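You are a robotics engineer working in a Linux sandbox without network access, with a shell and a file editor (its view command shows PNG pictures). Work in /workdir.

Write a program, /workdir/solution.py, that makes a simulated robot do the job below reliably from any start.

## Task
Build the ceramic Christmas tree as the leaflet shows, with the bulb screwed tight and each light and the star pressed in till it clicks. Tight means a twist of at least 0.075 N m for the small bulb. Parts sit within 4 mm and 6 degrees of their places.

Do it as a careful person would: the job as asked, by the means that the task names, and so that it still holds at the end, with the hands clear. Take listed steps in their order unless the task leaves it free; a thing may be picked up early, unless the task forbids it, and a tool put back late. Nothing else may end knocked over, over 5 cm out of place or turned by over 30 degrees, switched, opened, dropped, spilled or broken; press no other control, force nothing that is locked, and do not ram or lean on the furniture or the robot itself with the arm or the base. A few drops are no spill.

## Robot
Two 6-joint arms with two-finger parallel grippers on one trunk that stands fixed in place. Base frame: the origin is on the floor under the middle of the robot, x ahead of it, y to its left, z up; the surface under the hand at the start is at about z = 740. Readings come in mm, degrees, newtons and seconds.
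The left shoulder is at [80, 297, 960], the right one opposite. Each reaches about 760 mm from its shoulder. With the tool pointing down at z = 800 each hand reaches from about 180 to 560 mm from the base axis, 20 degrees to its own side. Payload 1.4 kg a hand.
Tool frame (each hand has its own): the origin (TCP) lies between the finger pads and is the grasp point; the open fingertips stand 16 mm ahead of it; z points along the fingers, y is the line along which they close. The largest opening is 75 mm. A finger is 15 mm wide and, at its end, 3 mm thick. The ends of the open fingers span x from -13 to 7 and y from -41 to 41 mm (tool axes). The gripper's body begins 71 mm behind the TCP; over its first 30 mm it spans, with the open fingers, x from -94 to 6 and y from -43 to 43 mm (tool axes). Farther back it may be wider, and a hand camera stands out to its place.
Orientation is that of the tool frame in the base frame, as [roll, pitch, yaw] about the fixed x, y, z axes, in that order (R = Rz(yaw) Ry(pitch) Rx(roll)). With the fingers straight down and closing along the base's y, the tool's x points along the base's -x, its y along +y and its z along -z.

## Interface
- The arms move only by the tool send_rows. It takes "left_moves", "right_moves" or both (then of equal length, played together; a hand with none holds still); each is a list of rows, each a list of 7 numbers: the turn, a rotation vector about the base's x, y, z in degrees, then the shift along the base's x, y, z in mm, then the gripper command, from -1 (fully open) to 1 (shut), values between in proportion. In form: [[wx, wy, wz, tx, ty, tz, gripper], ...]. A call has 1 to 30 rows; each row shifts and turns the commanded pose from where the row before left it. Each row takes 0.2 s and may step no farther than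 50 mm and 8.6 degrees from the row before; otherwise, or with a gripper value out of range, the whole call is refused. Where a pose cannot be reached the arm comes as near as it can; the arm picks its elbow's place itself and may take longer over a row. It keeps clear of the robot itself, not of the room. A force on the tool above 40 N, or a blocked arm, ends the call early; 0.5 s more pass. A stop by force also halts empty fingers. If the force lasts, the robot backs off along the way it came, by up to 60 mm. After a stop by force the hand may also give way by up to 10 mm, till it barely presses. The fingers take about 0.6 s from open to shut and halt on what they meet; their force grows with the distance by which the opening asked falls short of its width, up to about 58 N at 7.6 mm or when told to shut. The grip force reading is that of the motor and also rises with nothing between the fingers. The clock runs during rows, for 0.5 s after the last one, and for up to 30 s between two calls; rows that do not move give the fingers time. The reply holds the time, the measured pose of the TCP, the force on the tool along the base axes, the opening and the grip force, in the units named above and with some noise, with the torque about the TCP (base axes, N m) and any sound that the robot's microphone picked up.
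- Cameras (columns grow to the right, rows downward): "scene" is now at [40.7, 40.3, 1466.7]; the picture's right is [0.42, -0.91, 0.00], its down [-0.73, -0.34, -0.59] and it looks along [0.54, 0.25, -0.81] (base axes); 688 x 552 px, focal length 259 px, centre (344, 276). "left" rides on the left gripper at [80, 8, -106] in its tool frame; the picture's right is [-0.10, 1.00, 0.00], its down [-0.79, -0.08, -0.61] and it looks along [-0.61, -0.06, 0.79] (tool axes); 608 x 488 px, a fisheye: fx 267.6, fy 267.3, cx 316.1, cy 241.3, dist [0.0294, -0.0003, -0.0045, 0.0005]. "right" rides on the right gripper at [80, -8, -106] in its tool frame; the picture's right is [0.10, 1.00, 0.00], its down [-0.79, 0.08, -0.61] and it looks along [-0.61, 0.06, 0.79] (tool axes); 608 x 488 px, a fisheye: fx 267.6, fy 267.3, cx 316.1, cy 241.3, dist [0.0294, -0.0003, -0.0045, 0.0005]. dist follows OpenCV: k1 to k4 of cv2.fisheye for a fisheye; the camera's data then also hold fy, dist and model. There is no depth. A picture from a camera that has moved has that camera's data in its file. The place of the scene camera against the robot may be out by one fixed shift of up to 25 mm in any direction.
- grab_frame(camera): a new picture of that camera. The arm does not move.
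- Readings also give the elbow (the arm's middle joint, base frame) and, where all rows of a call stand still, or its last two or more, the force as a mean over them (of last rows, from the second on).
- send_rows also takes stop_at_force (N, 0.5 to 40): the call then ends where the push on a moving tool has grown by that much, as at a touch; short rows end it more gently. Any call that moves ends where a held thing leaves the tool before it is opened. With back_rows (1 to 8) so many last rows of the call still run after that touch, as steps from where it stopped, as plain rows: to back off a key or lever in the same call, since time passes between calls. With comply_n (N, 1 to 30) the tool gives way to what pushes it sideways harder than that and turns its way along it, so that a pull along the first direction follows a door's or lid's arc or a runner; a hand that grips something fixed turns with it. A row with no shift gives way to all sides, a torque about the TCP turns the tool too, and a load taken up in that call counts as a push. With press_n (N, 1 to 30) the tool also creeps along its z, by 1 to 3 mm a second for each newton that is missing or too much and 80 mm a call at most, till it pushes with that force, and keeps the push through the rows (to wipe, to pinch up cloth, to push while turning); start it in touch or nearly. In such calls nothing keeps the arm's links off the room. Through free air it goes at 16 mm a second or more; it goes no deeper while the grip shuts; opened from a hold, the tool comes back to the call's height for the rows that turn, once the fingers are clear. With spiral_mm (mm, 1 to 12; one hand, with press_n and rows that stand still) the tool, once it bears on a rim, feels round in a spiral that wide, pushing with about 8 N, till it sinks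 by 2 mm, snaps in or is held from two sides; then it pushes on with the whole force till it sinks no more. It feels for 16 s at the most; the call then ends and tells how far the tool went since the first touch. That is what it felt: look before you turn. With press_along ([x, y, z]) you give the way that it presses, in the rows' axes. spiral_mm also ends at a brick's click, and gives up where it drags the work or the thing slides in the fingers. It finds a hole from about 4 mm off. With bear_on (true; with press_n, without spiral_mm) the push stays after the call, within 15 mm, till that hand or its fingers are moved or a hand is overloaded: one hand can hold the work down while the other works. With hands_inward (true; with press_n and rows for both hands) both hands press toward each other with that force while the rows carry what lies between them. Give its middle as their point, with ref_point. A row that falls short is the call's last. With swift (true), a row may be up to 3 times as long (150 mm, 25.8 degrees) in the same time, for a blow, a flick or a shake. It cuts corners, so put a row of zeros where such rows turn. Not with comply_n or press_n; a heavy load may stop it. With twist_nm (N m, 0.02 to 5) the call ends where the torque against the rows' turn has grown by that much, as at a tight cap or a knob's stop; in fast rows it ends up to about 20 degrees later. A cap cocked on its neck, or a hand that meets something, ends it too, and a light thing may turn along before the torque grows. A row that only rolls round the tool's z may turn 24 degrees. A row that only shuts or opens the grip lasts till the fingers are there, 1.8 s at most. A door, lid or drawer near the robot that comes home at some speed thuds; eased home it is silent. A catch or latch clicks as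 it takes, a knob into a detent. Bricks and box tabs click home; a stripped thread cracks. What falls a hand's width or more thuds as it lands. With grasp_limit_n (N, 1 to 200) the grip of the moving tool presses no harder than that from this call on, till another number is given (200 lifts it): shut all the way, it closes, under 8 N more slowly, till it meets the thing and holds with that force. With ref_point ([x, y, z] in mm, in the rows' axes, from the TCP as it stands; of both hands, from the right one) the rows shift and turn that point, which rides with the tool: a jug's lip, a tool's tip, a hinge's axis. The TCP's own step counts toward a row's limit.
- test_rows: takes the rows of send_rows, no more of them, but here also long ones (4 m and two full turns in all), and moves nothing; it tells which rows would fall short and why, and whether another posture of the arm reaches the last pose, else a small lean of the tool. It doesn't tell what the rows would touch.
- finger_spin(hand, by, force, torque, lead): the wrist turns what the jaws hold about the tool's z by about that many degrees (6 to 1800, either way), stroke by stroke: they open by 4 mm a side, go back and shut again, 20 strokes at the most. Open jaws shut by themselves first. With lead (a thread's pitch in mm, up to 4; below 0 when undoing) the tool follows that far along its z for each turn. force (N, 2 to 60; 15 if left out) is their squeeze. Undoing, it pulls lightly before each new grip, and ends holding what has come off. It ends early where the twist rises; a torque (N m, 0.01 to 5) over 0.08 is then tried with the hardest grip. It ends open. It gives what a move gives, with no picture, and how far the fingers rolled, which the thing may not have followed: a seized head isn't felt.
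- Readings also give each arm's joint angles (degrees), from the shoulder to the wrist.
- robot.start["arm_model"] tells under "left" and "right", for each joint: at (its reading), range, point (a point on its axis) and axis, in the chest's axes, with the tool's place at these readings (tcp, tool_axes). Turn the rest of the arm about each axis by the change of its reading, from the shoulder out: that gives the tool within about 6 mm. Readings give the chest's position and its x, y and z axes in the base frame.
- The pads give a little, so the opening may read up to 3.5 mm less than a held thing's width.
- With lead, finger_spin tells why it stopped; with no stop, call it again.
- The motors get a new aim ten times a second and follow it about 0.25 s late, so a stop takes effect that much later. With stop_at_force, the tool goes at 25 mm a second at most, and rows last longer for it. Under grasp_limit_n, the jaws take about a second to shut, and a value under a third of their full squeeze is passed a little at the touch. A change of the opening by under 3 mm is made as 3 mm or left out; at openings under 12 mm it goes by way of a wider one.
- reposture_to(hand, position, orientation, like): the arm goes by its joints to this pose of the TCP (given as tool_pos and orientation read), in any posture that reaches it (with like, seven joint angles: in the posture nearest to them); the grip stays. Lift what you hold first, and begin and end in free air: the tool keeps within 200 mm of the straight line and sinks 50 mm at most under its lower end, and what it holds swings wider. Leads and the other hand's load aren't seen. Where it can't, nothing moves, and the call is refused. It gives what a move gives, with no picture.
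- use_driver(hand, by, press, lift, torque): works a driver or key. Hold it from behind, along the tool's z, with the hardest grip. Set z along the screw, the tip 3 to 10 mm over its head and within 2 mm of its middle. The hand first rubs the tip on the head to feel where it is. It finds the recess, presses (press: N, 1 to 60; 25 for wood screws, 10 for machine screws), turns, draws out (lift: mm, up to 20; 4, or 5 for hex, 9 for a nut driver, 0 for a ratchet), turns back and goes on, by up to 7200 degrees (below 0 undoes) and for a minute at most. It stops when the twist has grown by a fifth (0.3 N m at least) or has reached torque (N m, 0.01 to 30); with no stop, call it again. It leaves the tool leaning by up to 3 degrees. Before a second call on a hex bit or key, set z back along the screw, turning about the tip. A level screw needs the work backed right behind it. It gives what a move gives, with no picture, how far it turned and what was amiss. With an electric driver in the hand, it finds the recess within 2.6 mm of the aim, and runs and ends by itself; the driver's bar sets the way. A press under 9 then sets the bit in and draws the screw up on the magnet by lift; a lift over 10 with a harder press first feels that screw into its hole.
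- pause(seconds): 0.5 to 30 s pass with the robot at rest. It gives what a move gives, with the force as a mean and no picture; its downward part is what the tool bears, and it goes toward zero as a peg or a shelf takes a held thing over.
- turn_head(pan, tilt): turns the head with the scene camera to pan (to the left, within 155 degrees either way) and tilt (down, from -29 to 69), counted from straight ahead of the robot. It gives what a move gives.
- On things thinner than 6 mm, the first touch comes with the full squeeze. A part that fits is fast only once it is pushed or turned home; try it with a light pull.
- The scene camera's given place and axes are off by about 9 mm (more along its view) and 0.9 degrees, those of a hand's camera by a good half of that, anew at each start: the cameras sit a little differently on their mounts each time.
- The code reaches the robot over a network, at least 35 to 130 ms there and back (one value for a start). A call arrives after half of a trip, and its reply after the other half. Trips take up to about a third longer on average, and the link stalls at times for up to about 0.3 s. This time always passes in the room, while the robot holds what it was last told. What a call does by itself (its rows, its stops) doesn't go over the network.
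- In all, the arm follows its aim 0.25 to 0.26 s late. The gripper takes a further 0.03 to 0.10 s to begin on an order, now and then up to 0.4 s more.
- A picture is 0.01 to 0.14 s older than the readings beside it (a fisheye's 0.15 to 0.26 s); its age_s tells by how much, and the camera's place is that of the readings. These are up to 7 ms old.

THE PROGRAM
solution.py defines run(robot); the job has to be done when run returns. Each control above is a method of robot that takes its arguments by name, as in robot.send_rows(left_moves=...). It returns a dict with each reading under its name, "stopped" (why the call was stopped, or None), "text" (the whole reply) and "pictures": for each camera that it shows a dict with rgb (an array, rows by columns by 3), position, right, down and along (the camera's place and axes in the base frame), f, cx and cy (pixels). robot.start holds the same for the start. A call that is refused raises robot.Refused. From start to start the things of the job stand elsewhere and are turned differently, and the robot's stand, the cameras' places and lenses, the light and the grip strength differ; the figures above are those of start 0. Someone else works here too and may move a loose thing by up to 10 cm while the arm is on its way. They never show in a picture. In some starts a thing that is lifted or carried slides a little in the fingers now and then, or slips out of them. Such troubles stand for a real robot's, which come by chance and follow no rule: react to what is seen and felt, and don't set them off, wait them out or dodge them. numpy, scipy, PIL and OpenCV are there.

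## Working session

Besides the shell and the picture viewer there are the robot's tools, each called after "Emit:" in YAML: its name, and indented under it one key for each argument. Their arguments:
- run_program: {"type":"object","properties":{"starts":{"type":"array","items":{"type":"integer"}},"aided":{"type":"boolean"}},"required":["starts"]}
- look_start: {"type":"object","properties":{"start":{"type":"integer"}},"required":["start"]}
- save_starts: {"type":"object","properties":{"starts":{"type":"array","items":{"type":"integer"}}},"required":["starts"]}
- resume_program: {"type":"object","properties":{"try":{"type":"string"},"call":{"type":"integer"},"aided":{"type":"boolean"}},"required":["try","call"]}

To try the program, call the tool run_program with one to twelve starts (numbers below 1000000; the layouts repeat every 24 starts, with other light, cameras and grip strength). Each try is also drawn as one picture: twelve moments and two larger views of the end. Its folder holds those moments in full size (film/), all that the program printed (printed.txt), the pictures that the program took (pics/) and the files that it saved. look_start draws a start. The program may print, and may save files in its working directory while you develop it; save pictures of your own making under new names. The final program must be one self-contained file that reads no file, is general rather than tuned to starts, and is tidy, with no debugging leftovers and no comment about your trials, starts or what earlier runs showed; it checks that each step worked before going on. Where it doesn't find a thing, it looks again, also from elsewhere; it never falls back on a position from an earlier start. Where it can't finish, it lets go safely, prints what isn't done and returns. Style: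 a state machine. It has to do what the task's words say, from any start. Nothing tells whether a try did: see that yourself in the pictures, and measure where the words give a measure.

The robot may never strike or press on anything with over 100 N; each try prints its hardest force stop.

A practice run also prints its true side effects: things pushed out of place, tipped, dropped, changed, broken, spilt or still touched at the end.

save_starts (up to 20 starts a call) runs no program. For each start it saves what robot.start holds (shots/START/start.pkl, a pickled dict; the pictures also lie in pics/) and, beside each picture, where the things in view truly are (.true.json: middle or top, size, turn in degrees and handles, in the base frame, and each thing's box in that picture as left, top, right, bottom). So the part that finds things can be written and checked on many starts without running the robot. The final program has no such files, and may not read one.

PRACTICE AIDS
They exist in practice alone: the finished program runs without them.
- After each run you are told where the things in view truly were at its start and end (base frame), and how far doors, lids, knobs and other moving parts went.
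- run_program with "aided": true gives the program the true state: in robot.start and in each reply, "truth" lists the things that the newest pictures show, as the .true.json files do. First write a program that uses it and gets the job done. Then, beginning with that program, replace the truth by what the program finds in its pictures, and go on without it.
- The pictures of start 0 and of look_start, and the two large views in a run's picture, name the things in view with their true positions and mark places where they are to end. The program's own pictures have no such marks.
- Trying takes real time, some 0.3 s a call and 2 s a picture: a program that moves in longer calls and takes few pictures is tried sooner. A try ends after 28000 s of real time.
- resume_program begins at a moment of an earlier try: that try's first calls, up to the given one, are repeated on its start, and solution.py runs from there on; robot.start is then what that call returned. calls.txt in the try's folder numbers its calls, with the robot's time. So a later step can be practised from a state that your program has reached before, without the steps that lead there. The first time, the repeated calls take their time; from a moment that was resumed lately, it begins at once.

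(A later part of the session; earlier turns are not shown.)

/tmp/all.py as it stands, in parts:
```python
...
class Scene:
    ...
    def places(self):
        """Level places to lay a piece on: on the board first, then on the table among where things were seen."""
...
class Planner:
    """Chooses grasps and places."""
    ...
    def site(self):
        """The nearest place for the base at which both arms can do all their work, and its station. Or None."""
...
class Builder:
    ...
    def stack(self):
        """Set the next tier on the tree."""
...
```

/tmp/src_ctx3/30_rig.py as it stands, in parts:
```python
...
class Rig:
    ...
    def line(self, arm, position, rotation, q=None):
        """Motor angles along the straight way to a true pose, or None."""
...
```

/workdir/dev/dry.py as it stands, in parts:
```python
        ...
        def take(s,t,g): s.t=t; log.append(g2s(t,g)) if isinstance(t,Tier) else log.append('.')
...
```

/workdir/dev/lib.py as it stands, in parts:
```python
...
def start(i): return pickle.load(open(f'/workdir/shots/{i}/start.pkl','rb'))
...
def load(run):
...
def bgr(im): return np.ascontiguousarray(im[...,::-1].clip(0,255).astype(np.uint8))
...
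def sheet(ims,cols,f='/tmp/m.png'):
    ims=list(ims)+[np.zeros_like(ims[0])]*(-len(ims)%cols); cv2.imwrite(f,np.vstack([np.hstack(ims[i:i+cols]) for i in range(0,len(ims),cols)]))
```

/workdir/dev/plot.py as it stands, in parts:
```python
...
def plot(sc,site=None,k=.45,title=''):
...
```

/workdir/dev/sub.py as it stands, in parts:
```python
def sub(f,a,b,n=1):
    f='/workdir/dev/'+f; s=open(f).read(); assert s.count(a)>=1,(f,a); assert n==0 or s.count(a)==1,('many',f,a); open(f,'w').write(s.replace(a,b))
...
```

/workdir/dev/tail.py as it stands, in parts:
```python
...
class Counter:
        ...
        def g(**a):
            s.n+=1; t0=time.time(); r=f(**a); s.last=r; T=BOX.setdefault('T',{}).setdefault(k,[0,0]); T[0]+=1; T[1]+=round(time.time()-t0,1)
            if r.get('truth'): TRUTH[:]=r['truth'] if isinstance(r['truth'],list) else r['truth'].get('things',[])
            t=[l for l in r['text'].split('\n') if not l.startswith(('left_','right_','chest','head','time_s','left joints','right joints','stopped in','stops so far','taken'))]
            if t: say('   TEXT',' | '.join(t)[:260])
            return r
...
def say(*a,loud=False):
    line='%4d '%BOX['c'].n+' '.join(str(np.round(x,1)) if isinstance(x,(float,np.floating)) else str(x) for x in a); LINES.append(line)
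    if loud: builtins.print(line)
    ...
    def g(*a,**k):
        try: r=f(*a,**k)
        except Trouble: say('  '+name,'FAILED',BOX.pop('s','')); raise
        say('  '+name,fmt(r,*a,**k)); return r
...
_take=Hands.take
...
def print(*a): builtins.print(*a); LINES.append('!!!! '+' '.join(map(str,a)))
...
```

```bash
cd /workdir/dev; cat src/58_hands.py
```

```text
# ---------------------------------------------------------------- handling

# What the two cameras aim at: the colour and shape for the setting hand's camera, then for the watching one.
SOCKET_MARKS = (("white", SOCKET), ("dark", SOCKET_HOLE))
WELL_MARKS = (("dark", WELL),) * 2
STEM_MARKS = (("green", lathe([(-14, 9.2), (0, 9.2)])),) * 2


class Hands:
    """Taking, putting, turning and pressing things, each with its check."""

    def __init__(self, rig, scene):
        self.rig, self.scene, self.left, self.right = rig, scene, rig.left, rig.right

    def check_place(self, thing, arm, within):
        """Look whether a thing still lies as was planned for. Returns by how much it has turned."""
        was = copy.copy(thing)
        if not find_again(self.rig.look(arm), self.scene, thing):
            raise Trouble(f"the {thing.name} is not where it was")
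        turned = 0.0
        if isinstance(thing, Piece):
            turned = wrap(thing.yaw - was.yaw, 360 if thing.lying else 180) + 90 * (thing.lying != was.lying)
        if abs(turned) > 15 or apart(thing.middle, was.middle) > within:
            raise Moved(f"the {thing.name} lies otherwise than was thought")
        return turned

    def take(self, thing, grasp, look=True):
        """Look at a thing from just above it, come down and shut the fingers on it."""
        rig, arm = self.rig, grasp.arm
        pose = thing.grasp(grasp.yaw, grasp.pitch, grasp.slide)
        rig.make_way(arm, rig.track(arm, [pose], arm.home))
        if arm.gap < max(grasp.gap, 50) - 3:
            rig.jaws(arm, max(grasp.gap, 50))
        rig.hover(arm, pose, RISE)
        yaw = grasp.yaw + (self.check_place(thing, arm, 12) if look else 0.0)
        if arm.solve(*thing.grasp(yaw, grasp.pitch, grasp.slide), arm.q, 1.2) is None:
            raise Moved(f"the {thing.name} lies farther off than was thought")
        if arm.gap > grasp.gap + 3:
            rig.jaws(arm, grasp.gap)
        rig.descend(arm, *thing.grasp(yaw, grasp.pitch, grasp.slide), 30, 10, free=isinstance(thing, Tier))
        hold = holding(thing, grasp._replace(yaw=yaw))
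        endwise = isinstance(thing, Piece) and hold.yaw % 180 == 90
        rig.jaws(arm, 0, 15 if endwise else 30 if thing.kind == "bulb" else 200)
        odd = endwise or (isinstance(thing, Piece) and grasp.slide)
        if not (2.0 < arm.gap < grasp.gap - 4 if odd else -5 < arm.gap - 2 * thing.radius < 3):
            self.scene.failures.append((thing.middle, grasp))
            raise Trouble(f"the {thing.name} is not well in the fingers")
        arm.take_up(thing, hold)

    @staticmethod
    def check_grip(arm):
        if arm.gap < 2.0:
            raise Trouble(f"the {arm.held.name} has left the fingers")

    def lift(self, arm, by=RISE):
        arm.weight = arm.held.weight
        self.rig.shift(arm, by * UP)
        self.check_grip(arm)

    def release(self, arm, gap, back=0.0):
        """Take any push off, open the fingers and draw them away."""
        self.rig.ease(arm)
        self.rig.jaws(arm, gap)
        arm.let_go()
        self.rig.shift(arm, 30 * UP - back * arm.pose()[1][:, 2], 15)

    def lay(self, arm, laid):
        """Lay the held piece down."""
        piece, pose = arm.held, laying(laid, arm.hold)
        self.rig.hover(arm, pose, RISE)
        self.check_grip(arm)
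        self.rig.descend(arm, *pose, 30, 10, free=False)
        piece.foot, piece.axes, piece.shape = laid.foot, laid.axes, laid.shape
        self.release(arm, max(arm.hold.gap, 24))

    def put_down(self, arm):
        """Lower what is held till it touches, and let go."""
        rows = {arm.name + "_moves": [[0, 0, 0, 0, 0, -12, arm.grip]] * 30}
        self.rig.call("send_rows", stop_at_force=4, **rows)
        arm.aim, arm.push = arm.q.copy(), None
        self.release(arm, 75)

    def move(self, piece, grasp, laid):
        self.take(piece, grasp)
        self.lift(grasp.arm)
        self.lay(grasp.arm, laid)

    def rake(self, piece, stroke):
        """Lay the shut fingers flat on a piece and roll it nearer."""
        rig, arm, (position, rotation) = self.rig, stroke.arm, stroke.pose
        rig.jaws(arm, 0)
        rig.hover(arm, stroke.pose, RISE)
        self.check_place(piece, arm, 3)
        rig.descend(arm, position, rotation, 30, 6, free=False)
        rig.follow(arm, rig.track(arm, [(position + k / 4 * stroke.pull, rotation) for k in range(1, 5)], arm.q), 2.5)
        rig.shift(arm, RISE * UP, 6)
        if not find_again(rig.look(arm), self.scene, piece):
            raise Trouble(f"the {piece.name} has rolled out of sight")

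    def stand(self, foot, yaw, rise):
        """Set the held tier or base on a place. Returns how much higher than expected it has come to rest."""
        rig, arm, tier = self.rig, self.left, self.left.held
        pose = arm.holding_upright(foot, yaw)
        rig.hover(arm, pose, rise)
        self.check_grip(arm)
        rig.descend(arm, pose[0] + 18 * UP, pose[1], rise - 18, 10)
        rig.descend(arm, *arm.holding_upright(foot, yaw), 18, 5, free=False)
        arm.weight = 0.0
        rig.press(arm, 1)
        rig.press(arm, 3)
        tier.foot, tier.axes = np.array(foot), turn([0, 0, bearing(arm.pose()[1] @ arm.held_axes[:, 0])])
        rig.ease(arm)
        return arm.where(arm.held_at)[2] - foot[2]

    def swing(self, tier, socket, station):
        """Take a stacked tier by its collar and turn it till a socket points to the station."""
        rig, arm, gap = self.rig, self.left, min(75, 2 * tier.radius + 35)

        def due():
            return wrap(station - tier.yaw - 360 * socket / tier.count)

        for _ in range(5):
            yaw = station + 90 - np.clip(due(), -95, 40)
            self.take(tier, Grasp(arm, yaw, HOLDING_PITCH, gap))
            by = np.clip(due(), -105, 50)
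            poses = [tier.grasp(yaw + by * k, HOLDING_PITCH, 2) for k in np.linspace(0, 1, 3 + int(abs(by) / 10))]
            angles = rig.track(arm, poses, arm.q)
            rig.make_way(arm, angles[::2])
            if abs(by) > 1:
                arm.weight = tier.weight
                rig.follow(arm, angles, 20, 2, 1.5)
                arm.weight = 0.0
                tier.axes = turn([0, 0, bearing(arm.pose()[1] @ arm.held_axes[:, 0])])
            if abs(due()) < 5:
                return
            self.release(arm, gap)
        raise Trouble(f"the {tier.name} does not turn")

    def screw(self, torque):
        """Take the bulb anew from above and give it a turn. Returns whether that was stopped by the given twist."""
        rig, arm, base = self.rig, self.left, self.scene.base
        rotation = attitude(bearing(base.foot - arm.foot))
        rig.make_way(arm, rig.track(arm, [(base.foot + 74 * UP, rotation)], arm.home))
        rig.hover(arm, (base.foot + 74 * UP, rotation), 50)
        rig.pin(arm)
        rig.jaws(arm, 50)
        if not find_again(rig.look(arm), self.scene, base):
            raise Trouble("the base is not where it was")
        self.scene.carry_along(base)
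        rig.descend(arm, base.foot + 74 * UP, rotation, 40)
        if not 16 < rig.jaws(arm, 0, 15) < 25:
            self.scene.fitted.clear()
            raise Trouble("the bulb does not stand in its socket")
        reply = rig.call("finger_spin", hand=arm.name, by=360, force=15, torque=torque, lead=2)
        arm.aim = arm.q.copy()
        rig.jaws(arm, 50)
        rig.shift(arm, (base.foot[2] + 124 - arm.pose()[0][2]) * UP)
        return "twist" in (reply["stopped"] or "")

    def offset(self, mouth, marks):
        """From the end of the piece in the right hand to the mouth below it, as both cameras see it, and that mouth."""
        arm, piece = self.right, self.right.held
        near, far = self.rig.look(arm), self.rig.look(self.left)
        end, axes = near.tool_at + near.tool_axes @ arm.held_at, near.tool_axes @ arm.held_axes
        mouths = [sight(view, colour, shape, mouth, 10) for view, (colour, shape) in zip((near, far), marks)]
        ends = [sight(near, piece.end_colour, piece.end, end, 10, axes)]
        ends.append(sight(far, piece.end_colour, piece.end, ends[0][0] + mouths[1][0] - mouths[0][0], 8, axes))
        if min(part for _, part in ends + mouths) < 0.45:
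            raise Trouble(f"the {piece.name} and its place are not seen well enough")
        arm.held_at = near.tool_axes.T @ (ends[0][0] - near.tool_at)
        end, seen = (crossing(near, a[0], far, b[0]) for a, b in (ends, mouths))
        return seen - end, mouths[0][0]

    def depth(self, mouth, marks):
        """How far below a mouth the end of the piece in the right hand lies."""
        view = self.rig.look(self.right)
        end = view.tool_at + view.tool_axes @ self.right.held_at
        seen, part = sight(view, *marks[0], np.r_[end[:2], mouth[2]], 10)
        return seen[2] - end[2] if part > 0.45 and apart(seen, end) < 2.5 else 0.0

    def insert(self, mouth, yaw, marks):
        """Bring the piece in the right hand over a mouth and sink it in. Returns the way to that mouth.

        It comes down a little short of the mouth and slides on under a light push, till it drops in.
        """
        rig, arm, piece, short = self.rig, self.right, self.right.held, -heading(yaw)
        rig.hover(arm, arm.holding_upright(mouth, yaw), 18, insist=False)
        self.check_grip(arm)
        for attempt in range(8):
            miss, mouth = self.offset(mouth, marks)
            ahead, aside, below = miss @ turn([0, 0, yaw])
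            pose = arm.holding_upright(arm.where(arm.held_at) + miss + 4 * UP + short, yaw)
            if attempt and -0.2 < ahead < 2.2 and abs(aside) < 0.6 + 0.05 * attempt and -8 < below < -1:
                rig.clicked = False
                rig.drive(arm, arm.held_at, [(miss + short + 0.5 * UP, 0.1), (miss + short - 0.5 * UP, 3),
                                             (miss + 0.3 * short - 6 * UP, 3)])
                if rig.clicked or self.depth(mouth, marks) > 2.4:
                    return miss
                rig.ease(arm)
            rig.descend(arm, *pose, 12)
        raise Trouble(f"the {piece.name} does not find its way in")

    def click(self, way):
        """Press the piece in the right hand home, ever harder till it is heard to click."""
        for stages in ([(7, 11), (10, 16)], [(12, 19)], [(13, 22)], [(15, 22)]):
            self.rig.drive(self.right, self.right.held_at, [(way - depth * UP, force) for depth, force in stages])
            if self.rig.clicked:
                return
        raise Trouble(f"the {self.right.held.name} does not click")

    def watch(self, mouth, station):
        """Bring the left camera to where it sees a mouth from the side, clear of the right hand over that mouth."""
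        rig, arm, right = self.rig, self.left, self.right
        poses = [right.holding_upright(mouth + rise * UP, station + 180) for rise in (30, 0)]
        taken = np.vstack([right.body(q) for q in rig.track(right, poses, right.home)])
        obstacles = self.scene.obstacles(right.held).plus(taken)
        rig.jaws(arm, 75)
        for distance, side, pitch in itertools.product((225, 250, 275), either_way(15, 30), (50, 40, 30, 20)):
            rotation = attitude(station + 90 + side, pitch)
            camera = mouth - distance * heading(station + 90 + side) + 0.36 * distance * UP
            q = arm.solve(camera - rotation @ arm.mount()[0], rotation, spare=3)
            if q is not None and obstacles.room(arm.body(q)) > 18:
                return rig.go(arm, q)
        raise Trouble("the left camera finds no place to watch from")
```

```bash
cd /workdir/dev; cat src/60_builder.py
```

```text
# ---------------------------------------------------------------- the job

class Builder:
    """The job as a state machine: each state does one step, checks it and names the next state."""

    def __init__(self, robot):
        self.scene = Scene()
        self.rig = Rig(robot, self.scene)
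        self.left, self.right = self.rig.arms
        self.hands, self.planner = Hands(self.rig, self.scene), Planner(self.scene, self.left, self.right)
        self.site, self.station, self.surveys, self.trims, self.troubles = None, None, 0, 0, []
        self.ready = self.tight = False

    def step(self, state):
        """Run one state. Trouble leads to recovery, and too much of it to giving up."""
        try:
            following = getattr(self, state)()
        except Trouble as trouble:
            print(f"{state}: {trouble}")
            self.troubles.append(state)
            if state == "give_up":
                return None
            if len(self.troubles) > 10:
                return "give_up"
            return "choose" if isinstance(trouble, Moved) else "recover"
        if state in ("set_bulb", "stack", "light", "star"):
            self.troubles = []
        return following

    @property
    def tier(self):
        """The topmost tier of the tree so far, or the base."""
        return [self.scene.base, *[tier for tier in self.scene.tiers if tier.stacked]][-1]

    @property
    def next_tier(self):
        return next(tier for tier in self.scene.tiers if not tier.stacked)

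    def fitted(self, kind):
        return any(piece.kind == kind for piece in self.scene.fitted)

    def calibrate(self):
        """Let each camera see the board's holes from many sides, to learn how arm and camera truly stand."""
        rig, views, middle = self.rig, [], {}
        for arm in rig.arms:
            arm.calibration = np.zeros(17)
            rig.jaws(arm, 75)
            rig.park(arm)
        for arm in rig.arms:
            for guess in ([450, 0], [450, -120], [450, 120], [330, 0], [560, 0]):
                view = rig.view(arm, [*guess, BOARD_TOP], (340, 300), pitches=(20, 35, 45))
                middle[arm] = rough_board(view) if view else None
                if middle[arm] is not None:
                    break
            else:
                raise Trouble("the board is not to be seen")
            for q in viewpoints(arm, middle[arm], 9):
                rig.go(arm, q)
                views.append(rig.look(arm))
            rig.park(arm)
        calibration = Calibration(rig.arms, views, middle)
        overview = self.overview()
        self.scene.board = calibration.board
        views += overview
        calibration.use_lights(views, gather([light for view in views for light in lights_in(view, self.scene)]))
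        self.scene.board = calibration.board
        take_stock(self.scene, overview)
        return "choose"

    def overview(self):
        """Pictures of the whole table, each time from other places."""
        rig, views = self.rig, []
        shift = np.array([(0, 0), (-40, 70), (40, -70), (-70, -40)][self.surveys % 4])
        self.surveys += 1
        for arm, row in ((self.right, (-250, 0)), (self.left, (230, 480, 700))):
            views += [rig.view(arm, [*(shift + (350, y)), TABLE], (330, 290, 400), pitches=(10, 20, 30)) for y in row]
            views += [rig.view(arm, [*(shift + (620, y)), TABLE], (330, 360), pitches=(25, 35, 45)) for y in row[::-1]]
            rig.park(arm)
        return [view for view in views if view]

    def survey(self):
        take_stock(self.scene, self.overview())
        return "choose"

    def choose(self):
        """The next step of the leaflet."""
        tier = self.tier
        if tier.foot is None:
            raise Trouble("the base is not to be seen")
        if tier is self.scene.base:
            if not self.ready or apart(self.site, tier.foot) > 12:
                return "plan"
            if not self.tight:
                return "tighten" if self.fitted("bulb") else "set_bulb"
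        if len(tier.filled) < tier.count:
            return "light"
        if tier is not self.scene.tiers[-1]:
            return "stack"
        return "inspect" if self.fitted("star") else "star"

    def plan(self):
        """Settle where the tree is to stand, and from which side the pieces go in."""
        choice = self.planner.site()
        if choice is None:
            raise Trouble("there is no place for the tree that both arms reach")
        self.site, self.station, self.ready = *choice, False
        return "clear"

    def clear(self):
        """Lay aside the pieces that are in the base's way, or that the tree would make hard to get at."""
        scene, planner = self.scene, self.planner
        tree = [tier.at(self.site, 3) for tier in scene.tiers]
        for piece in sorted(scene.loose("bulb", *COLOURS), key=lambda piece: apart(piece.middle, self.site)):
            later = tree[:("bulb", *COLOURS).index(piece.kind)]
            for _ in range(8):
                if not (piece in planner.in_the_way(self.site) or planner.hindered(piece, later)):
                    break
                if not self.improve([piece], tree):
                    break
        self.ready = apart(self.site, scene.base.foot) < 8
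        return "choose" if self.ready else "shift"

    def shift(self):
        """Bring the base to where both arms can work on it."""
        hands, base = self.hands, self.scene.base
        carry = self.planner.for_carrying(base, self.site, bearing(self.site - self.left.foot))
        if carry is None or self.planner.in_the_way(self.site):
            raise Trouble("the base cannot be brought nearer")
        hands.take(base, carry[0])
        hands.lift(self.left, 25)
        if hands.stand(self.site, carry[1], 25) > 4:
            raise Trouble("the base does not stand flat")
        hands.release(self.left, 75)
        self.scene.carry_along(base)
        return "clear"

    def improve(self, pieces, later=()):
        """Move one of the pieces to a better place, or else nearer, or else make room round it. Returns if it did."""
        hands, planner = self.hands, self.planner
        for piece in pieces:
            detour = planner.detour(piece, later)
            if detour:
                hands.move(piece, *detour)
                return True
        for piece in pieces:
            stroke = planner.stroke(piece)
            if stroke:
                hands.rake(piece, stroke)
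                return True
            for other in sorted(self.scene.loose("bulb", *COLOURS), key=lambda other: apart(other.middle, piece.middle)):
                detour = 0 < apart(other.middle, piece.middle) < 150 and planner.detour(other, later)
                if detour and apart(detour[1].middle, piece.middle) > 150:
                    hands.move(other, *detour)
                    return True
        return False

    def fetch(self, kind):
        """Get a piece of a kind into the right hand, so that it can be set in; by way of a better place if need be."""
        pieces = self.scene.loose(kind)
        if self.right.held:
            return self.right.held
        if not pieces:
            raise Trouble(f"no loose {NAMES[kind]} is to be seen")
        for _ in range(8):
            for piece in pieces:
                grasp = self.planner.for_setting(piece, self.scene.obstacles(piece))
                if grasp:
                    self.hands.take(piece, grasp)
                    self.hands.lift(self.right)
                    return piece
            if not self.improve(pieces):
                break
        raise Trouble(f"no {NAMES[kind]} lies so that it can be taken")

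    def fix(self, piece, mouth):
        """Note that a piece now stands in the tree."""
        piece.foot, piece.axes = mouth - PEG_LENGTH * UP, turn([0, 0, self.station])
        self.scene.pieces.remove(piece)
        self.scene.fitted.append(piece)

    def set_bulb(self):
        """Stand the bulb in its socket."""
        hands, base = self.hands, self.scene.base
        bulb = self.fetch("bulb")
        hands.watch(base.foot + base.height * UP, self.station)
        if not find_again(self.rig.look(self.left), self.scene, base):
            raise Trouble("the base is not where it was")
        mouth = base.foot + base.height * UP
        hands.insert(mouth, self.station + 180, WELL_MARKS)
        self.fix(bulb, mouth + 8 * UP)
        hands.release(self.right, 40, 40)
        return "tighten"

    def tighten(self):
        """Screw the bulb in, a turn at a time, till the twist stops the wrist three times in a row."""
        stops = 0
        for _ in range(14):
            stops = stops + 1 if self.hands.screw(0.1 + 0.01 * stops) else 0
            if stops == 3:
                self.tight = True
                self.rig.reset(self.left)
                return "choose"
        raise Trouble("the bulb does not come tight")

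    def untrue(self, tier):
        """Turn a finished tier so that a socket points to the station, if none does. Returns whether that was due."""
        if tier is self.scene.base or self.trims > 1:
            return False
        socket = min(range(tier.count), key=lambda k: abs(wrap(tier.yaw + 360 * k / tier.count - self.station)))
        if abs(wrap(tier.yaw + 360 * socket / tier.count - self.station)) < 2.5:
            return False
        self.trims += 1
        self.hands.swing(tier, socket, self.station)
        self.hands.release(self.left, 75)
        return True

    def stack(self):
        """Set the next tier on the tree."""
        rig, hands, arm, below = self.rig, self.hands, self.left, self.tier
        tier = self.next_tier
        if tier.foot is None:
            raise Trouble(f"the {tier.name} is not to be seen")
        carry = self.planner.for_carrying(tier, np.r_[below.foot[:2], tier.seat], self.station + 110)
        if carry is None:
            return "draw"
        grasp, yaw = carry
        rig.jaws(arm, 75)
        rig.hover(arm, tier.at(below.foot).grasp(yaw, grasp.pitch), 15)
        if not find_again(rig.look(arm), self.scene, below):
            raise Trouble(f"the {below.name} is not where it was")
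        if self.untrue(below):
            return "choose"
        hands.take(tier, grasp)
        hands.lift(arm)
        high = hands.stand(below.foot + (tier.seat - below.level) * UP, yaw, 75)
        if high > 6:
            raise Trouble(f"the {tier.name} does not go down on its seat")
        tier.stacked, self.trims = True, 0
        hands.release(arm, 75)
        return "choose"

    def draw(self):
        """Bring the next tier nearer where it stands too far off for a good grasp."""
        hands, arm, tier = self.hands, self.left, self.next_tier
        view = self.rig.view(arm, tier.foot, (250, 290, 330, 400))
        if not (view and find_again(view, self.scene, tier)):
            raise Trouble(f"the {tier.name} is not where it was")
        choice = self.planner.for_drawing(tier)
        if choice is None or apart(tier.foot, arm.foot) < 500:
            raise Trouble(f"the {tier.name} cannot be reached")
        grasp, yaw, place = choice
        hands.take(tier, grasp, look=False)
        hands.lift(arm, 30)
        hands.stand(place, yaw, 30)
        hands.release(arm, 75)
        return "stack"

    def light(self):
        """The left hand turns the next socket to the station and holds the tier down, the right presses a light in."""
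        rig, hands, tier = self.rig, self.hands, self.tier
        light = self.fetch(tier.colour)
        beside = tier.foot + (tier.ring + 60) * heading(self.station)
        rig.hover(self.right, self.right.holding_upright(beside, self.station + 180), 55)
        socket = min(set(range(tier.count)) - set(tier.filled),
                     key=lambda k: (tier.yaw + 360 * k / tier.count - self.station + 25) % 360)
        hands.swing(tier, socket, self.station)
        for force in (9, 20):
            rig.press(self.left, force)
        mouth = tier.foot + tier.axes @ tier.mouths()[socket]
        hands.click(hands.insert(mouth, self.station + 180, SOCKET_MARKS))
        tier.filled.append(socket)
        self.scene.pieces.remove(light)
        hands.release(self.right, 26, 25)
        hands.release(self.left, min(75, 2 * tier.radius + 35))
        return "choose"

    def star(self):
        """Press the star into the top, its plane along the line of the sockets."""
        hands, tier = self.hands, self.tier
        star = self.fetch("star")
        mouth = tier.foot + tier.height * UP
        hands.watch(mouth, self.station)
        hands.click(hands.insert(mouth, self.station + 180, STEM_MARKS))
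        self.fix(star, mouth)
        hands.release(self.right, 30, 30)
        return "choose"

    def inspect(self):
        """See that the star stands on the top, and leave the tree alone."""
        rig, star = self.rig, next(piece for piece in self.scene.fitted if piece.kind == "star")
        self.hands.watch(star.foot, self.station - 60)
        if sight(rig.look(self.left), star.colour, star.shape, star.foot, 10, star.axes)[1] < 0.5:
            self.scene.fitted.remove(star)
            raise Trouble("the star does not stand on the tree")
        for arm in rig.arms:
            rig.park(arm)
        print("The tree is built.")

    def empty(self, arm):
        """Put down what a hand holds, or let go of it where it stands, and draw the hand up."""
        hands, thing = self.hands, arm.held
        self.rig.ease(arm)
        if thing is None or arm.gap < 2 or (isinstance(thing, Tier) and thing.stacked):
            hands.release(arm, 75 if arm.gap > 15 else 30)
        elif isinstance(thing, Tier):
            hands.lift(arm)
            hands.stand(arm.taken_from, arm.hold.yaw, RISE)
            hands.release(arm, 75)
        else:
            hands.lift(arm, 20)
            choice = self.planner.place_for(thing, [arm.hold])
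            if choice is None:
                raise Trouble(f"there is no place to lay the {thing.name}")
            hands.lay(arm, choice[1])

    def recover(self):
        """Empty the hands, draw both arms back and look at everything anew."""
        for arm in (self.right, self.left):
            self.empty(arm)
        for arm in (self.right, self.left):
            self.rig.reset(arm)
        return "survey" if self.scene.extent is not None else "calibrate"

    def give_up(self):
        """Tell what is not done, and let go."""
        scene = self.scene
        undone = ["the bulb"] * (not self.tight)
        for tier in scene.tiers:
            undone += [f"the {tier.name}"] * (not tier.stacked)
            undone += [f"{tier.count - len(tier.filled)} of the {tier.colour} lights"] * (len(tier.filled) < tier.count)
        print("Not done:", ", ".join(undone + ["the star"] * (not self.fitted("star"))) or "the last check")
        for arm in (self.right, self.left):
            try:
                self.empty(arm)
            except Trouble:
                self.hands.put_down(arm)
        for arm in self.rig.arms:
            self.rig.park(arm)


def run(robot):
    builder, state = Builder(robot), "calibrate"
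    while state:
        state = builder.step(state)
```

```bash
cd /workdir/dev; cat tail.py resume.py dry.py lib.py sub.py d.sh build.sh; cat ex/skip.py ex/stop0.py ex/stop1.py
```

```text
import pickle, time, traceback, base64
np.set_printoptions(precision=1,suppress=True,linewidth=170)
class Counter:
    def __init__(s,robot,n): s.r=robot; s.n=n; s.Refused=robot.Refused; s.start=robot.start; s.last=robot.start
    def __getattr__(s,k):
        f=getattr(s.r,k)
        def g(**a):
            s.n+=1; t0=time.time(); r=f(**a); s.last=r; T=BOX.setdefault('T',{}).setdefault(k,[0,0]); T[0]+=1; T[1]+=round(time.time()-t0,1)
            if r.get('truth'): TRUTH[:]=r['truth'] if isinstance(r['truth'],list) else r['truth'].get('things',[])
            t=[l for l in r['text'].split('\n') if not l.startswith(('left_','right_','chest','head','time_s','left joints','right joints','stopped in','stops so far','taken'))]
            if t: say('   TEXT',' | '.join(t)[:260])
            return r
        return g
TRUTH=[]; VIEWS=[]; LINES=[]; BOX={}
def say(*a,loud=False):
    line='%4d '%BOX['c'].n+' '.join(str(np.round(x,1)) if isinstance(x,(float,np.floating)) else str(x) for x in a); LINES.append(line)
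    if loud: builtins.print(line)
_look=Rig.look
def look(s,arm):
    v=_look(s,arm); VIEWS.append(dict(n=BOX['c'].n+1,arm=arm.name,bent=v.bent,cal=arm.calibration.copy(),gains=arm.gains,truth=list(TRUTH),state=BOX.get('state'))); return v
Rig.look=look
def freeze(b):
    r=b.rig.robot; b.rig.robot=None; s=pickle.dumps(b); b.rig.robot=r; return s
def run(robot):
    state='calibrate'; BOX['c']=c=Counter(robot,RESUME[0] if 'RESUME' in globals() else 0); t0=time.time(); STATES={}
    if 'RESUME' in globals():
        import io
        class U(pickle.Unpickler):
            def find_class(s,m,n): return globals()[n] if n in('Builder','Rig','Arm','Scene','Tier','Piece','Push','Grasp','View','Obstacles','Hands','Planner') else super().find_class(m,n)
        b=U(io.BytesIO(base64.b64decode(RESUME[2]))).load(); b.rig.robot=c; state=RESUME[1]
    else: b=Builder(c)
    BOX['b']=b
    try:
        while state:
            BOX['state']=state
            try: STATES[c.n]=(state,freeze(b))
            except Exception as e: say('freeze',e)
            say('==',state,'t',c.last.get('time_s'),'real',round(time.time()-t0))
            if 'STOP' in globals() and STOP(b,state): break
            state=b.step(state) if hasattr(b,'step') else getattr(b,state)()
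    except Exception: say(traceback.format_exc()[-900:].replace('^','').replace('~',''),loud=True)
    finally:
        STATES['end']=STATES[c.n]=(state,freeze(b)) if c.n not in STATES else STATES[c.n]; STATES['end']=(state,freeze(b)); say('end',state,'real',round(time.time()-t0),{k:(v[0],round(v[1])) for k,v in BOX.get('T',{}).items()},loud=True)
        pickle.dump(dict(views=VIEWS,states=STATES),open('log.pkl','wb')); open('log.txt','w').write('\n'.join(LINES)+'\n')
View.__getstate__=lambda s:{k:v for k,v in s.__dict__.items() if k!='rgb'}
def trace(cls,name,fmt):
    f=getattr(cls,name)
    def g(*a,**k):
        try: r=f(*a,**k)
        except Trouble: say('  '+name,'FAILED',BOX.pop('s','')); raise
        say('  '+name,fmt(r,*a,**k)); return r
    setattr(cls,name,g)
def near_truth(word,at,n=1):
    c=sorted([t for t in TRUTH if word in t['name']],key=lambda t:np.linalg.norm(np.array(t['centre'])-at))[:n]
    return [(t['centre'],t['yaw'],t['tilt'],t['foot_top_z']) for t in c]
trace(Rig,'jaws',lambda r,s,a,g,*x:'%s %g -> %.1f (%.0f N) F %s'%(a.name[0],g,r,BOX['c'].last[a.name+'_finger_force'],a.force))
trace(Hands,'lift',lambda r,s,a,*x:'%s gap %.1f F %s'%(a.name[0],a.gap,a.force))
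trace(Rig,'descend',lambda r,s,a,p,R,*x,**k:'%s at %s err %s F %s'%(a.name[0],p,a.pose()[0]-p,a.force))
trace(Rig,'drive',lambda r,s,a,p,st,*x:'%s %s %g at %s F %s %s'%(a.name[0],st[-1][0],st[-1][1],a.where(p),a.force,near_truth(a.held.name.split()[0],a.where(p)) if a.held else ''))
trace(Rig,'reset',lambda r,s,a:'%s %s'%(a.name[0],a.aim-a.q))
trace(Hands,'stand',lambda r,s,f,*x:'%s high %.1f'%(f,r))
_sight=sight
def sight(v,c,sh,o,*a):
    r=_sight(v,c,sh,o,*a); BOX.setdefault('s',[]).append('%s %s %.2f'%(c[0],r[0]-o,r[1])); return r
def _off(r,s,m,k):
    t=' | '.join(BOX.pop('s')); return 'miss %s mouth %s  %s'%(r[0]@turn([0,0,BOX['b'].station+180]),r[1],t)
trace(Hands,'offset',_off)
trace(Hands,'depth',lambda r,*a:'%.1f %s'%(r,BOX.pop('s')))
_fa=find_again
def find_again(v,sc,t):
    a,y=t.middle,t.yaw; r=_fa(v,sc,t); say('  again',t.name,r,t.middle,'d',t.middle-a,'yaw',t.yaw,round(t.yaw-y,1),near_truth(t.name.split()[0],t.middle)); return r
_take=Hands.take
def take(s,t,g): say(' take',t.name,t.middle,g.arm.name,round(g.yaw),g.pitch,g.gap); return _take(s,t,g)
Hands.take=take
import builtins
def print(*a): builtins.print(*a); LINES.append('!!!! '+' '.join(map(str,a)))
for _c in (Builder,Rig,Arm,Scene,Tier,Piece,View,Obstacles,Hands,Planner,Grasp,Push):
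    import sys,types
    _m=sys.modules.setdefault('sol',types.ModuleType('sol')); setattr(_m,_c.__name__,_c); _c.__module__='sol'
# resume.py run call [stop-expression] : dev build that resumes at the last state boundary at or before call
import sys,glob,pickle,base64,subprocess
d=sorted(glob.glob(f'/workdir/runs/{sys.argv[1]}*'),key=len)[0]; S=pickle.load(open(d+'/log.pkl','rb'))['states']
n=max(k for k in S if k!='end' and k<=int(sys.argv[2]))
open('/tmp/res.py','w').write(f'RESUME=({n},{S[n][0]!r},{base64.b64encode(S[n][1])!r})\n'+(f'def STOP(b,state): return {sys.argv[3]}\n' if len(sys.argv)>3 else ''))
subprocess.run(['/workdir/dev/d.sh','/tmp/res.py']); print(d,n,S[n][0])
from plot import *
import time
SC=pickle.load(open('/workdir/dev/scenes.pkl','rb'))
def g2s(t,g): return '%s%s/%d/%d/%d/%d'%(t.name[:2],g.arm.name[0].upper(),wrap(g.yaw-t.yaw,180) if isinstance(t,Piece) else g.yaw,g.pitch,g.gap,g.slide)
def dry(n,verbose=True):
    sc,L,R=copy.deepcopy(SC[n]); b=Builder.__new__(Builder); b.scene=sc; b.left,b.right=L,R; b.planner=Planner(sc,L,R); log=[]
    b.site=b.station=None; b.surveys=b.trims=0; b.troubles=[]; b.ready=b.tight=False
    for k,v in getattr(Builder,'DEFAULTS',{}).items(): setattr(b,k,v)
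    class H:
        def move(s,p,g,laid): log.append((g2s(p,g) if g.gap!=2*p.radius+17 else p.kind[:2]+g.arm.name[0].upper())+('' if b.planner.for_setting(laid,sc.obstacles(p)) else '>PARK')); p.foot,p.axes,p.shape=laid.foot,laid.axes,laid.shape
        def take(s,t,g): s.t=t; log.append(g2s(t,g)) if isinstance(t,Tier) else log.append('.')
        def lift(s,*a): pass
        def rake(s,p,st): log.append('RAKE%s%d'%(st.arm.name[0],np.linalg.norm(st.pull))); p.foot=p.foot+st.pull/2
        def stand(s,foot,yaw,rise): log.append('@(%d,%d)'%tuple((foot-s.t.foot)[:2])) if foot[2]<745 else 0; s.t.foot=np.array(foot); return 0
        def release(s,*a): pass
        def carry(s,t,g,foot,yaw): s.take(t,g); s.stand(foot,yaw,0)
    b.hands=H(); state='plan'; t0=time.time()
    def stack():
        below=b.tier; tier=next(t for t in sc.tiers if not t.stacked)
        c=b.planner.for_carrying(tier,np.r_[below.foot[:2],tier.seat],b.station+110)
        if c is None:
            d=b.planner.for_drawing(tier)
            if d: log.append('DRAW '+g2s(tier,d[0])+' %d'%apart(d[2],tier.foot)); tier.foot=d[2]; c=b.planner.for_carrying(tier,np.r_[below.foot[:2],tier.seat],b.station+110)
        if c is None: log.append('FAIL '+tier.name)
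        else: log.append(g2s(tier,c[0])+'>%d'%(c[1]-b.station-110))
        tier.foot=np.r_[below.foot[:2],tier.seat]; tier.stacked=True
    try:
        for _ in range(8):
            state=getattr(b,state)()
            if state=='choose': break
        for kind in ['bulb',None]+['red']*6+[None]+['yellow']*5+[None]+['blue']*4+['star']:
            if kind is None: stack(); continue
            try: p=b.fetch(kind); sc.pieces.remove(p)
            except Trouble as e: log.append('FAIL %s %s'%(kind,[(p.middle[:2].round(),round(p.yaw)) for p in sc.loose(kind)])); continue
            if kind in COLOURS: b.tier.filled.append(len(b.tier.filled))
    except Trouble as e: log.append('FAIL '+state+' '+str(e))
    print(n,'%.0fs'%(time.time()-t0),'station',b.station and round(b.station),' '.join(log).replace('. .','..').replace('. .','..'),flush=True)
if __name__=='__main__':
    for n in (map(int,sys.argv[1:]) if sys.argv[1:] else range(24)): dry(n)
import glob,pickle,json,os,sys
exec(compile(''.join(open(f).read() for f in sorted(glob.glob('/workdir/dev/src/*.py'))),'/tmp/all.py','exec'))
open('/tmp/all.py','w').write(''.join(open(f).read() for f in sorted(glob.glob('/workdir/dev/src/*.py'))))
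np.set_printoptions(precision=2,suppress=True,linewidth=170)
CAL0={'left':[-0.22,0.84,-0.24,-3.9,-0.55,-0.45,0.97,0.64,0.39,-0.63,-0.07,-0.81,-16.36,1.22,0.88,0.07,-1.37],'right':[0.41,0.12,0.08,-1.53,1.58,-1.09,2.38,-1.28,-10.33,-0.41,-0.26,1.34,-7.46,2.03,-1.23,0.03,-1.17]}
def start(i): return pickle.load(open(f'/workdir/shots/{i}/start.pkl','rb'))
def picture(f):
    d=json.load(open(f[:-4]+'.json')); d['rgb']=cv2.imread(f)[...,::-1].copy(); return d
def arm0(name,st=0,cal=None):
    A=Arm(name,start(st)); A.calibration=np.array((cal or CAL0)[name]); return A
def views(run,cal=None,st=0):
    """View for every hand picture of an XRig run, with its log entry"""
    log=[e for e in pickle.load(open(f'/workdir/runs/{run}/log.pkl','rb')) if 'pic' in e]
    fs=[f for f in sorted(glob.glob(f'/workdir/runs/{run}/pics/*.png')) if not os.path.basename(f).startswith('000')]
    fs=fs[len(fs)-len(log):]; out={}; A={n:arm0(n,st,cal) for n in('left','right')}
    for f,e in zip(fs,log):
        if e['pic']=='scene': continue
        a=A[e['pic']]; k=int(e['pic']=='right'); a.q=e['q'][k]; a.drift=e['drift'][k]
        v=View(picture(f),a); v.e=e; v.f=f; out[os.path.basename(f)[:-4]]=v
    return out
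def loose_view(f,a):
    p=picture(f); Rt=picture_axes(p)@a.lens_axes.T; at=np.array(p['position'])-Rt@a.lens_at
    a.q=a.inverse(at,Rt,a.home)[0]; a.drift=np.zeros(6); v=View(p,a); v.f=f; return v
def loose_views(run,cal=None,st=0):
    A={n:arm0(n,st,cal) for n in('left','right')}
    for n in A: View(start(st)['pictures'][n],A[n])
    return {os.path.basename(f)[:-4]:loose_view(f,A[f[:-4].split('_')[-1]]) for f in sorted(glob.glob(f'/workdir/runs/{run}/pics/*.png')) if 'scene' not in f}
import types,io
_m=sys.modules.setdefault('sol',types.ModuleType('sol'))
for _c in (Builder,Rig,Arm,Scene,Tier,Piece,View,Obstacles,Hands,Planner,Grasp,Push): setattr(_m,_c.__name__,_c); _c.__module__='sol'
def load(run):
    d=sorted(glob.glob(f'/workdir/runs/{run}*'),key=len)[0]; L=pickle.load(open(d+'/log.pkl','rb')); b=pickle.loads(L['states']['end'][1])
    fs=[f for f in sorted(glob.glob(d+'/pics/*.png'),key=lambda f:int(os.path.basename(f).split('_')[0])) if 'scene' not in f and not os.path.basename(f).startswith('000')]
    fs=fs[len(fs)-len(L['views']):]
    class Lazy:
        def __len__(s): return len(fs)
        def __getitem__(s,i):
            if isinstance(i,slice): return [s[k] for k in range(len(fs))[i]]
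            e=L['views'][i]; a=getattr(b,e['arm']); v=View(picture(fs[i]),a); v.bent=e['bent']; v.place(); v.e=e; v.f=fs[i]; v.n=e['n']; return v
        def at(s,n): return s[[e['n'] for e in L['views']].index(n)]
        entries=L['views']
    return b,Lazy(),L['states']
def truth(st):
    T=[]
    for f in glob.glob(f'/workdir/shots/{st%24}/pics/*.true.json'):
        d=json.load(open(f))
        for t in (d['things'] if isinstance(d,dict) else d):
            if not any(t['centre']==u['centre'] for u in T): T.append(t)
    return T
def bgr(im): return np.ascontiguousarray(im[...,::-1].clip(0,255).astype(np.uint8))
def zoom(v,at,half=45,s=8,shapes=(),flip=True):
    c=v.project(at).astype(int); im=bgr(v.rgb); im=cv2.copyMakeBorder(im,100,100,100,100,0)
    im=cv2.resize(im[c[1]+100-half:c[1]+100+half,c[0]+100-half:c[0]+100+half],None,fx=s,fy=s,interpolation=cv2.INTER_CUBIC)
    for k,(sh,o,ax) in enumerate(shapes):
        for p in v.project(outline(v,sh,o,ax)[0]): cv2.circle(im,tuple(((p-c+half+.5)*s).astype(int)),1,[(255,0,255),(0,255,255),(255,255,0),(0,255,0)][k%4],-1)
    return np.ascontiguousarray(im[::-1,::-1]) if flip else im
def sheet(ims,cols,f='/tmp/m.png'):
    ims=list(ims)+[np.zeros_like(ims[0])]*(-len(ims)%cols); cv2.imwrite(f,np.vstack([np.hstack(ims[i:i+cols]) for i in range(0,len(ims),cols)]))
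def sub(f,a,b,n=1):
    f='/workdir/dev/'+f; s=open(f).read(); assert s.count(a)>=1,(f,a); assert n==0 or s.count(a)==1,('many',f,a); open(f,'w').write(s.replace(a,b))
def cut(f,a,b,new):
    f='/workdir/dev/'+f; s=open(f).read(); i=s.index(a); j=s.index(b,i) if b else len(s); open(f,'w').write(s[:i]+new+s[j:])
#!/bin/bash
# d.sh [extra.py ...] : development build
cd /workdir; dev/build.sh dev/tail.py "$@"
#!/bin/bash
# build.sh [experiment.py]
cd /workdir; cat dev/src/*.py "$@" > solution.py; python3 -m py_compile solution.py

_choose=Builder.choose
def choose(s):
    r=_choose(s)
    if r=='light' and len(s.tier.filled)>=2: return 'stack' if s.tier is not s.scene.tiers[-1] else 'inspect' if s.fitted('star') else 'star'
    return r
Builder.choose=choose

def STOP(b,state): return state=='plan' or len(b.troubles)>3

def STOP(b,state): return state=='stack' or len(b.troubles)>3
```

```bash
cd /workdir/dev; python3 - <<'E'
from sub import *
sub('tail.py',"def take(s,t,g): say(' take',t.name,t.middle,g.arm.name,round(g.yaw),g.pitch,g.gap); return _take(s,t,g)","def take(s,t,g,**k): say(' take',t.name,t.middle,g.arm.name,round(g.yaw),g.pitch,g.gap); return _take(s,t,g,**k)")
E
cat plot.py; cat scenes.py; nproc; free -g; df -h /workdir | tail -1; du -sh /workdir/runs; time python3 dry.py 22
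```

```text
from lib import *
def why(arm,pose,gap,ob,rise=45):
    p,R=pose; h=arm.hand(p+4*UP,R,gap); h[2*len(FINGER):,3]+=6; low=arm.solve(p,R,spare=4); high=None if low is None else arm.solve(p+rise*UP,R,low,spare=4)
    return round(ob.room(h),1), low is not None, high is not None and (round(ob.room(arm.body(high,gap))),round(ob.room(arm.body(low)[-6:])))
def plot(sc,site=None,k=.45,title=''):
    im=np.full((int(750*k),int(1400*k),3),230,np.uint8); f=lambda p:(int((950-p[1])*k),int((900-p[0])*k))
    for t in [sc.base,*sc.tiers]:
        if t.foot is not None: cv2.circle(im,f(t.foot),int((t.ring+(7 if t.count else -6))*k),(0,120,0) if t.count else (120,120,120),2)
    if site is not None: cv2.circle(im,f(site),int(96*k),(255,0,255),1)
    for top,yaw,half in sc.obstacles().boxes: cv2.polylines(im,[np.array([f(top+turn([0,0,yaw])@[half[0]*i,half[1]*j,0]) for i,j in((1,1),(1,-1),(-1,-1),(-1,1))])],True,(0,80,160))
    for i,p in enumerate(sc.pieces):
        c=dict(red=(0,0,255),yellow=(0,190,220),blue=(255,0,0),bulb=(90,90,90),star=(0,140,255))[p.kind]
        cv2.line(im,f(p.foot),f(p.foot+p.length*p.axes[:,2]),c,4); cv2.circle(im,f(p.foot),2,(0,0,0),-1); cv2.putText(im,str(i),f(p.middle+[-25,-10,0]),0,.35,(0,0,0))
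    cv2.putText(im,title,(5,15),0,.5,(0,0,0)); return im
def states(run):
    d=sorted(glob.glob(f'/workdir/runs/{run}*'),key=len)[0]; return pickle.load(open(d+'/log.pkl','rb'))['states']
def at(run,n): return pickle.loads(states(run)[n][1])
from plot import *
out={}
for st in range(121,145):
    run=('040' if st<133 else '043')+f'_start{st}'
    b,V,S=load(run); b=pickle.loads(S[min(k for k in S if k!='end' and k>0)][1])
    if st<133:
        e=[i for i,x in enumerate(V.entries) if x['state']=='calibrate']; vs=[v for v in V[e[-10]:e[-1]+1] if v.bent[2]>38]
        sc=Scene(); sc.board=b.scene.board; take_stock(sc,vs); b.scene=sc
    for p in b.scene.pieces: p.view=None
    sc=b.scene; out[st%24]=(sc,b.left,b.right)
    print(st%24,collections.Counter(p.kind for p in sc.pieces).values(),len(sc.pieces),[None if t.foot is None else t.foot[:2].round() for t in [sc.base,*sc.tiers]],sc.leaflet is not None)
pickle.dump(out,open('/workdir/dev/scenes.pkl','wb'))
2
               total        used        free      shared  buff/cache   available
Mem:               3           0           3           0           0           3
Swap:              0           0           0
/dev/vda        252G  2.7G   79G   4% /
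1.1G	/workdir/runs
22 9s station -121 yeL reL reL buL>PARK yeL reL/-90/45/56/0>PARK baL/3/20/75/0 @(-144,-84) buL>PARK buL>PARK buL>PARK buL>PARK buL>PARK buL>PARK buL>PARK buL>PARK FAIL bulb [(array([495., 300.]), 0)] laL/23/30/75/0>0 .. reL . reR . reL . reR . miL/52/40/75/0>0 ... yeL . yeL . DRAW smL/41/70/75/2 130 smL/41/40/75/0>0 blR . blR . blR . blL ..
real	0m9.605s
user	0m9.763s
sys	0m0.028s
```

```bash
cd /workdir/dev; cat > t.py <<'E'
from plot import *
SC=pickle.load(open('/workdir/dev/scenes.pkl','rb'))
ims=[]
for n in (22,15,14,13):
    sc,L,R=copy.deepcopy(SC[n]); P=Planner(sc,L,R); s=P.site(); print(n,s,sc.board)
    im=plot(sc,s[0],k=.6,title=str(n)); k=.6; f=lambda p:(int((950-p[1])*k),int((900-p[0])*k))
    for p in sc.places(): cv2.circle(im,f(p),2,(100,100,100),-1)
    ims.append(im)
sheet(ims,2)
E
python3 t.py
```

```text
22 (array([389.37, 244.04, 740.  ]), np.float64(-121.19927932694488)) [437.5  120.89   0.96]
15 (array([491.49, 163.13, 740.  ]), np.float64(-132.98074035919595)) [433.67 -38.48  -0.13]
14 (array([436.38, 224.2 , 740.  ]), np.float64(-125.66114310303051)) [391.53  57.1   -1.15]
13 (array([468.01, 194.82, 740.  ]), np.float64(-129.502380727095)) [394.87  60.82   0.15]
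```

View /tmp/m.png

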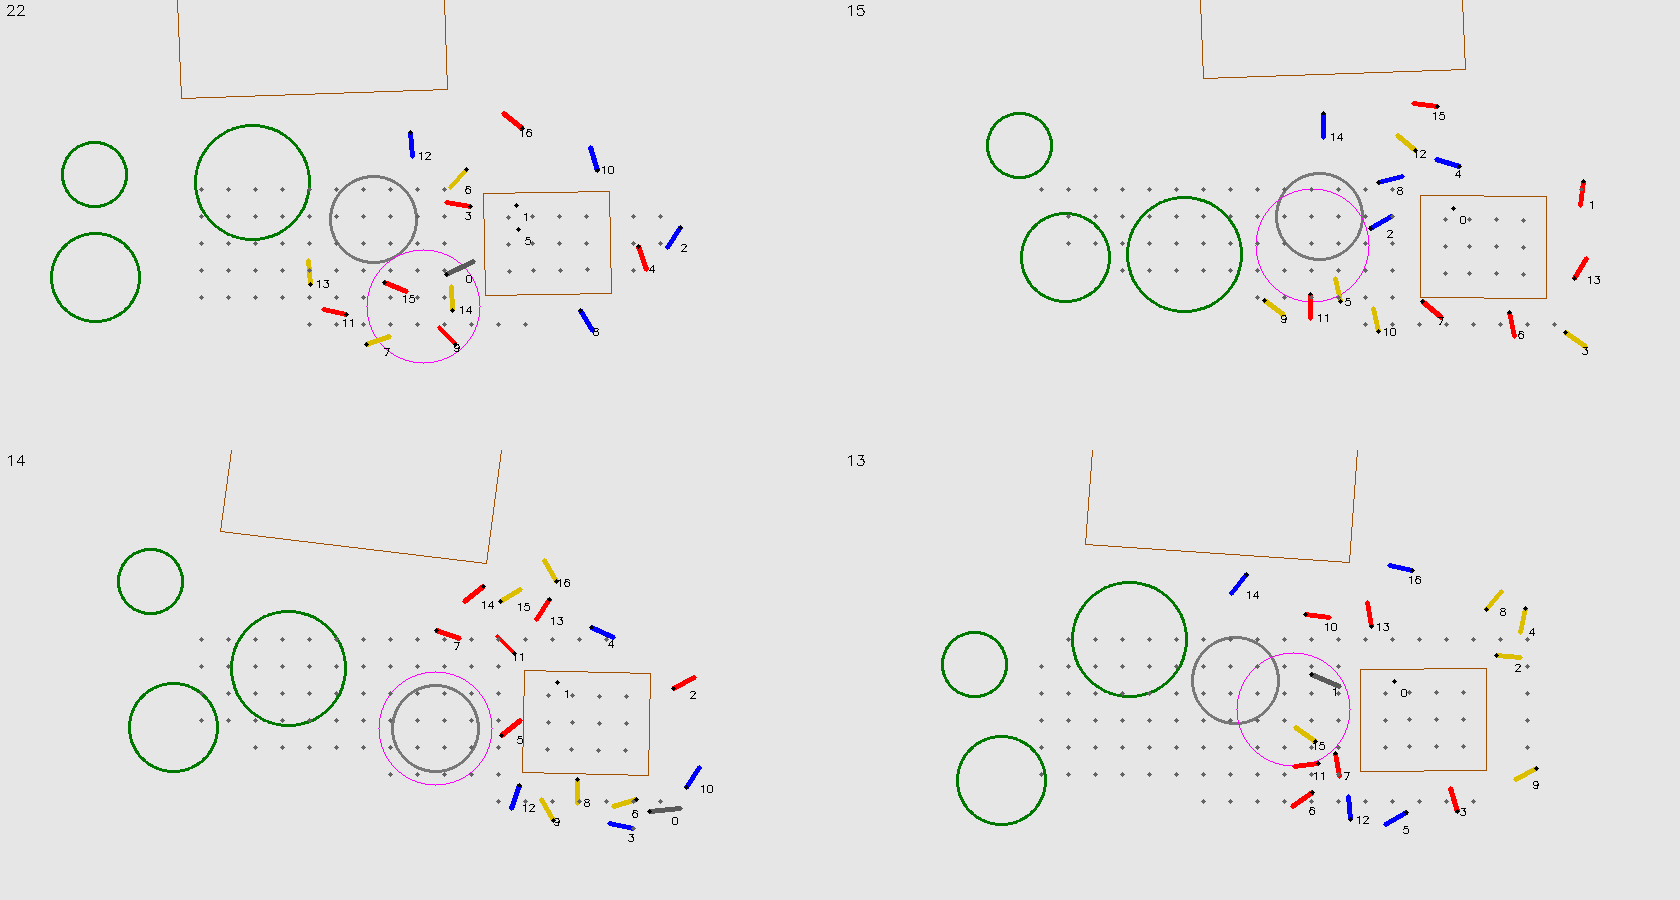

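```bash
cd /workdir/dev; cat > t.py <<'E'
from lib import *
ims=[]
for n in range(24):
    p=start(n)['pictures']['scene']; R=np.array([p['right'],p['down'],p['along']]).T
    xs=np.arange(1100,0,-5.); ys=np.arange(1300,-900,-5.); P=np.stack([*np.meshgrid(xs,ys,indexing='ij'),np.full((len(xs),len(ys)),740.)],-1)
    l=(P-p['position'])@R; u=(l[...,0]/l[...,2]*p['f']+p['cx']).astype(np.float32); v=(l[...,1]/l[...,2]*p['f']+p['cy']).astype(np.float32)
    im=bgr(cv2.remap(np.asarray(p['rgb']),u,v,1))
    for x in (250,): cv2.line(im,(0,(1100-x)//5),(500,(1100-x)//5),(255,0,255),1)
    for y in (-350,0): cv2.line(im,((1300-y)//5,0),((1300-y)//5,300),(255,0,255),1)
    cv2.putText(im,str(n),(5,20),0,.6,(0,255,255),2); ims.append(im)
sheet(ims,4)
E
python3 t.py
```

```text
(no output)
```

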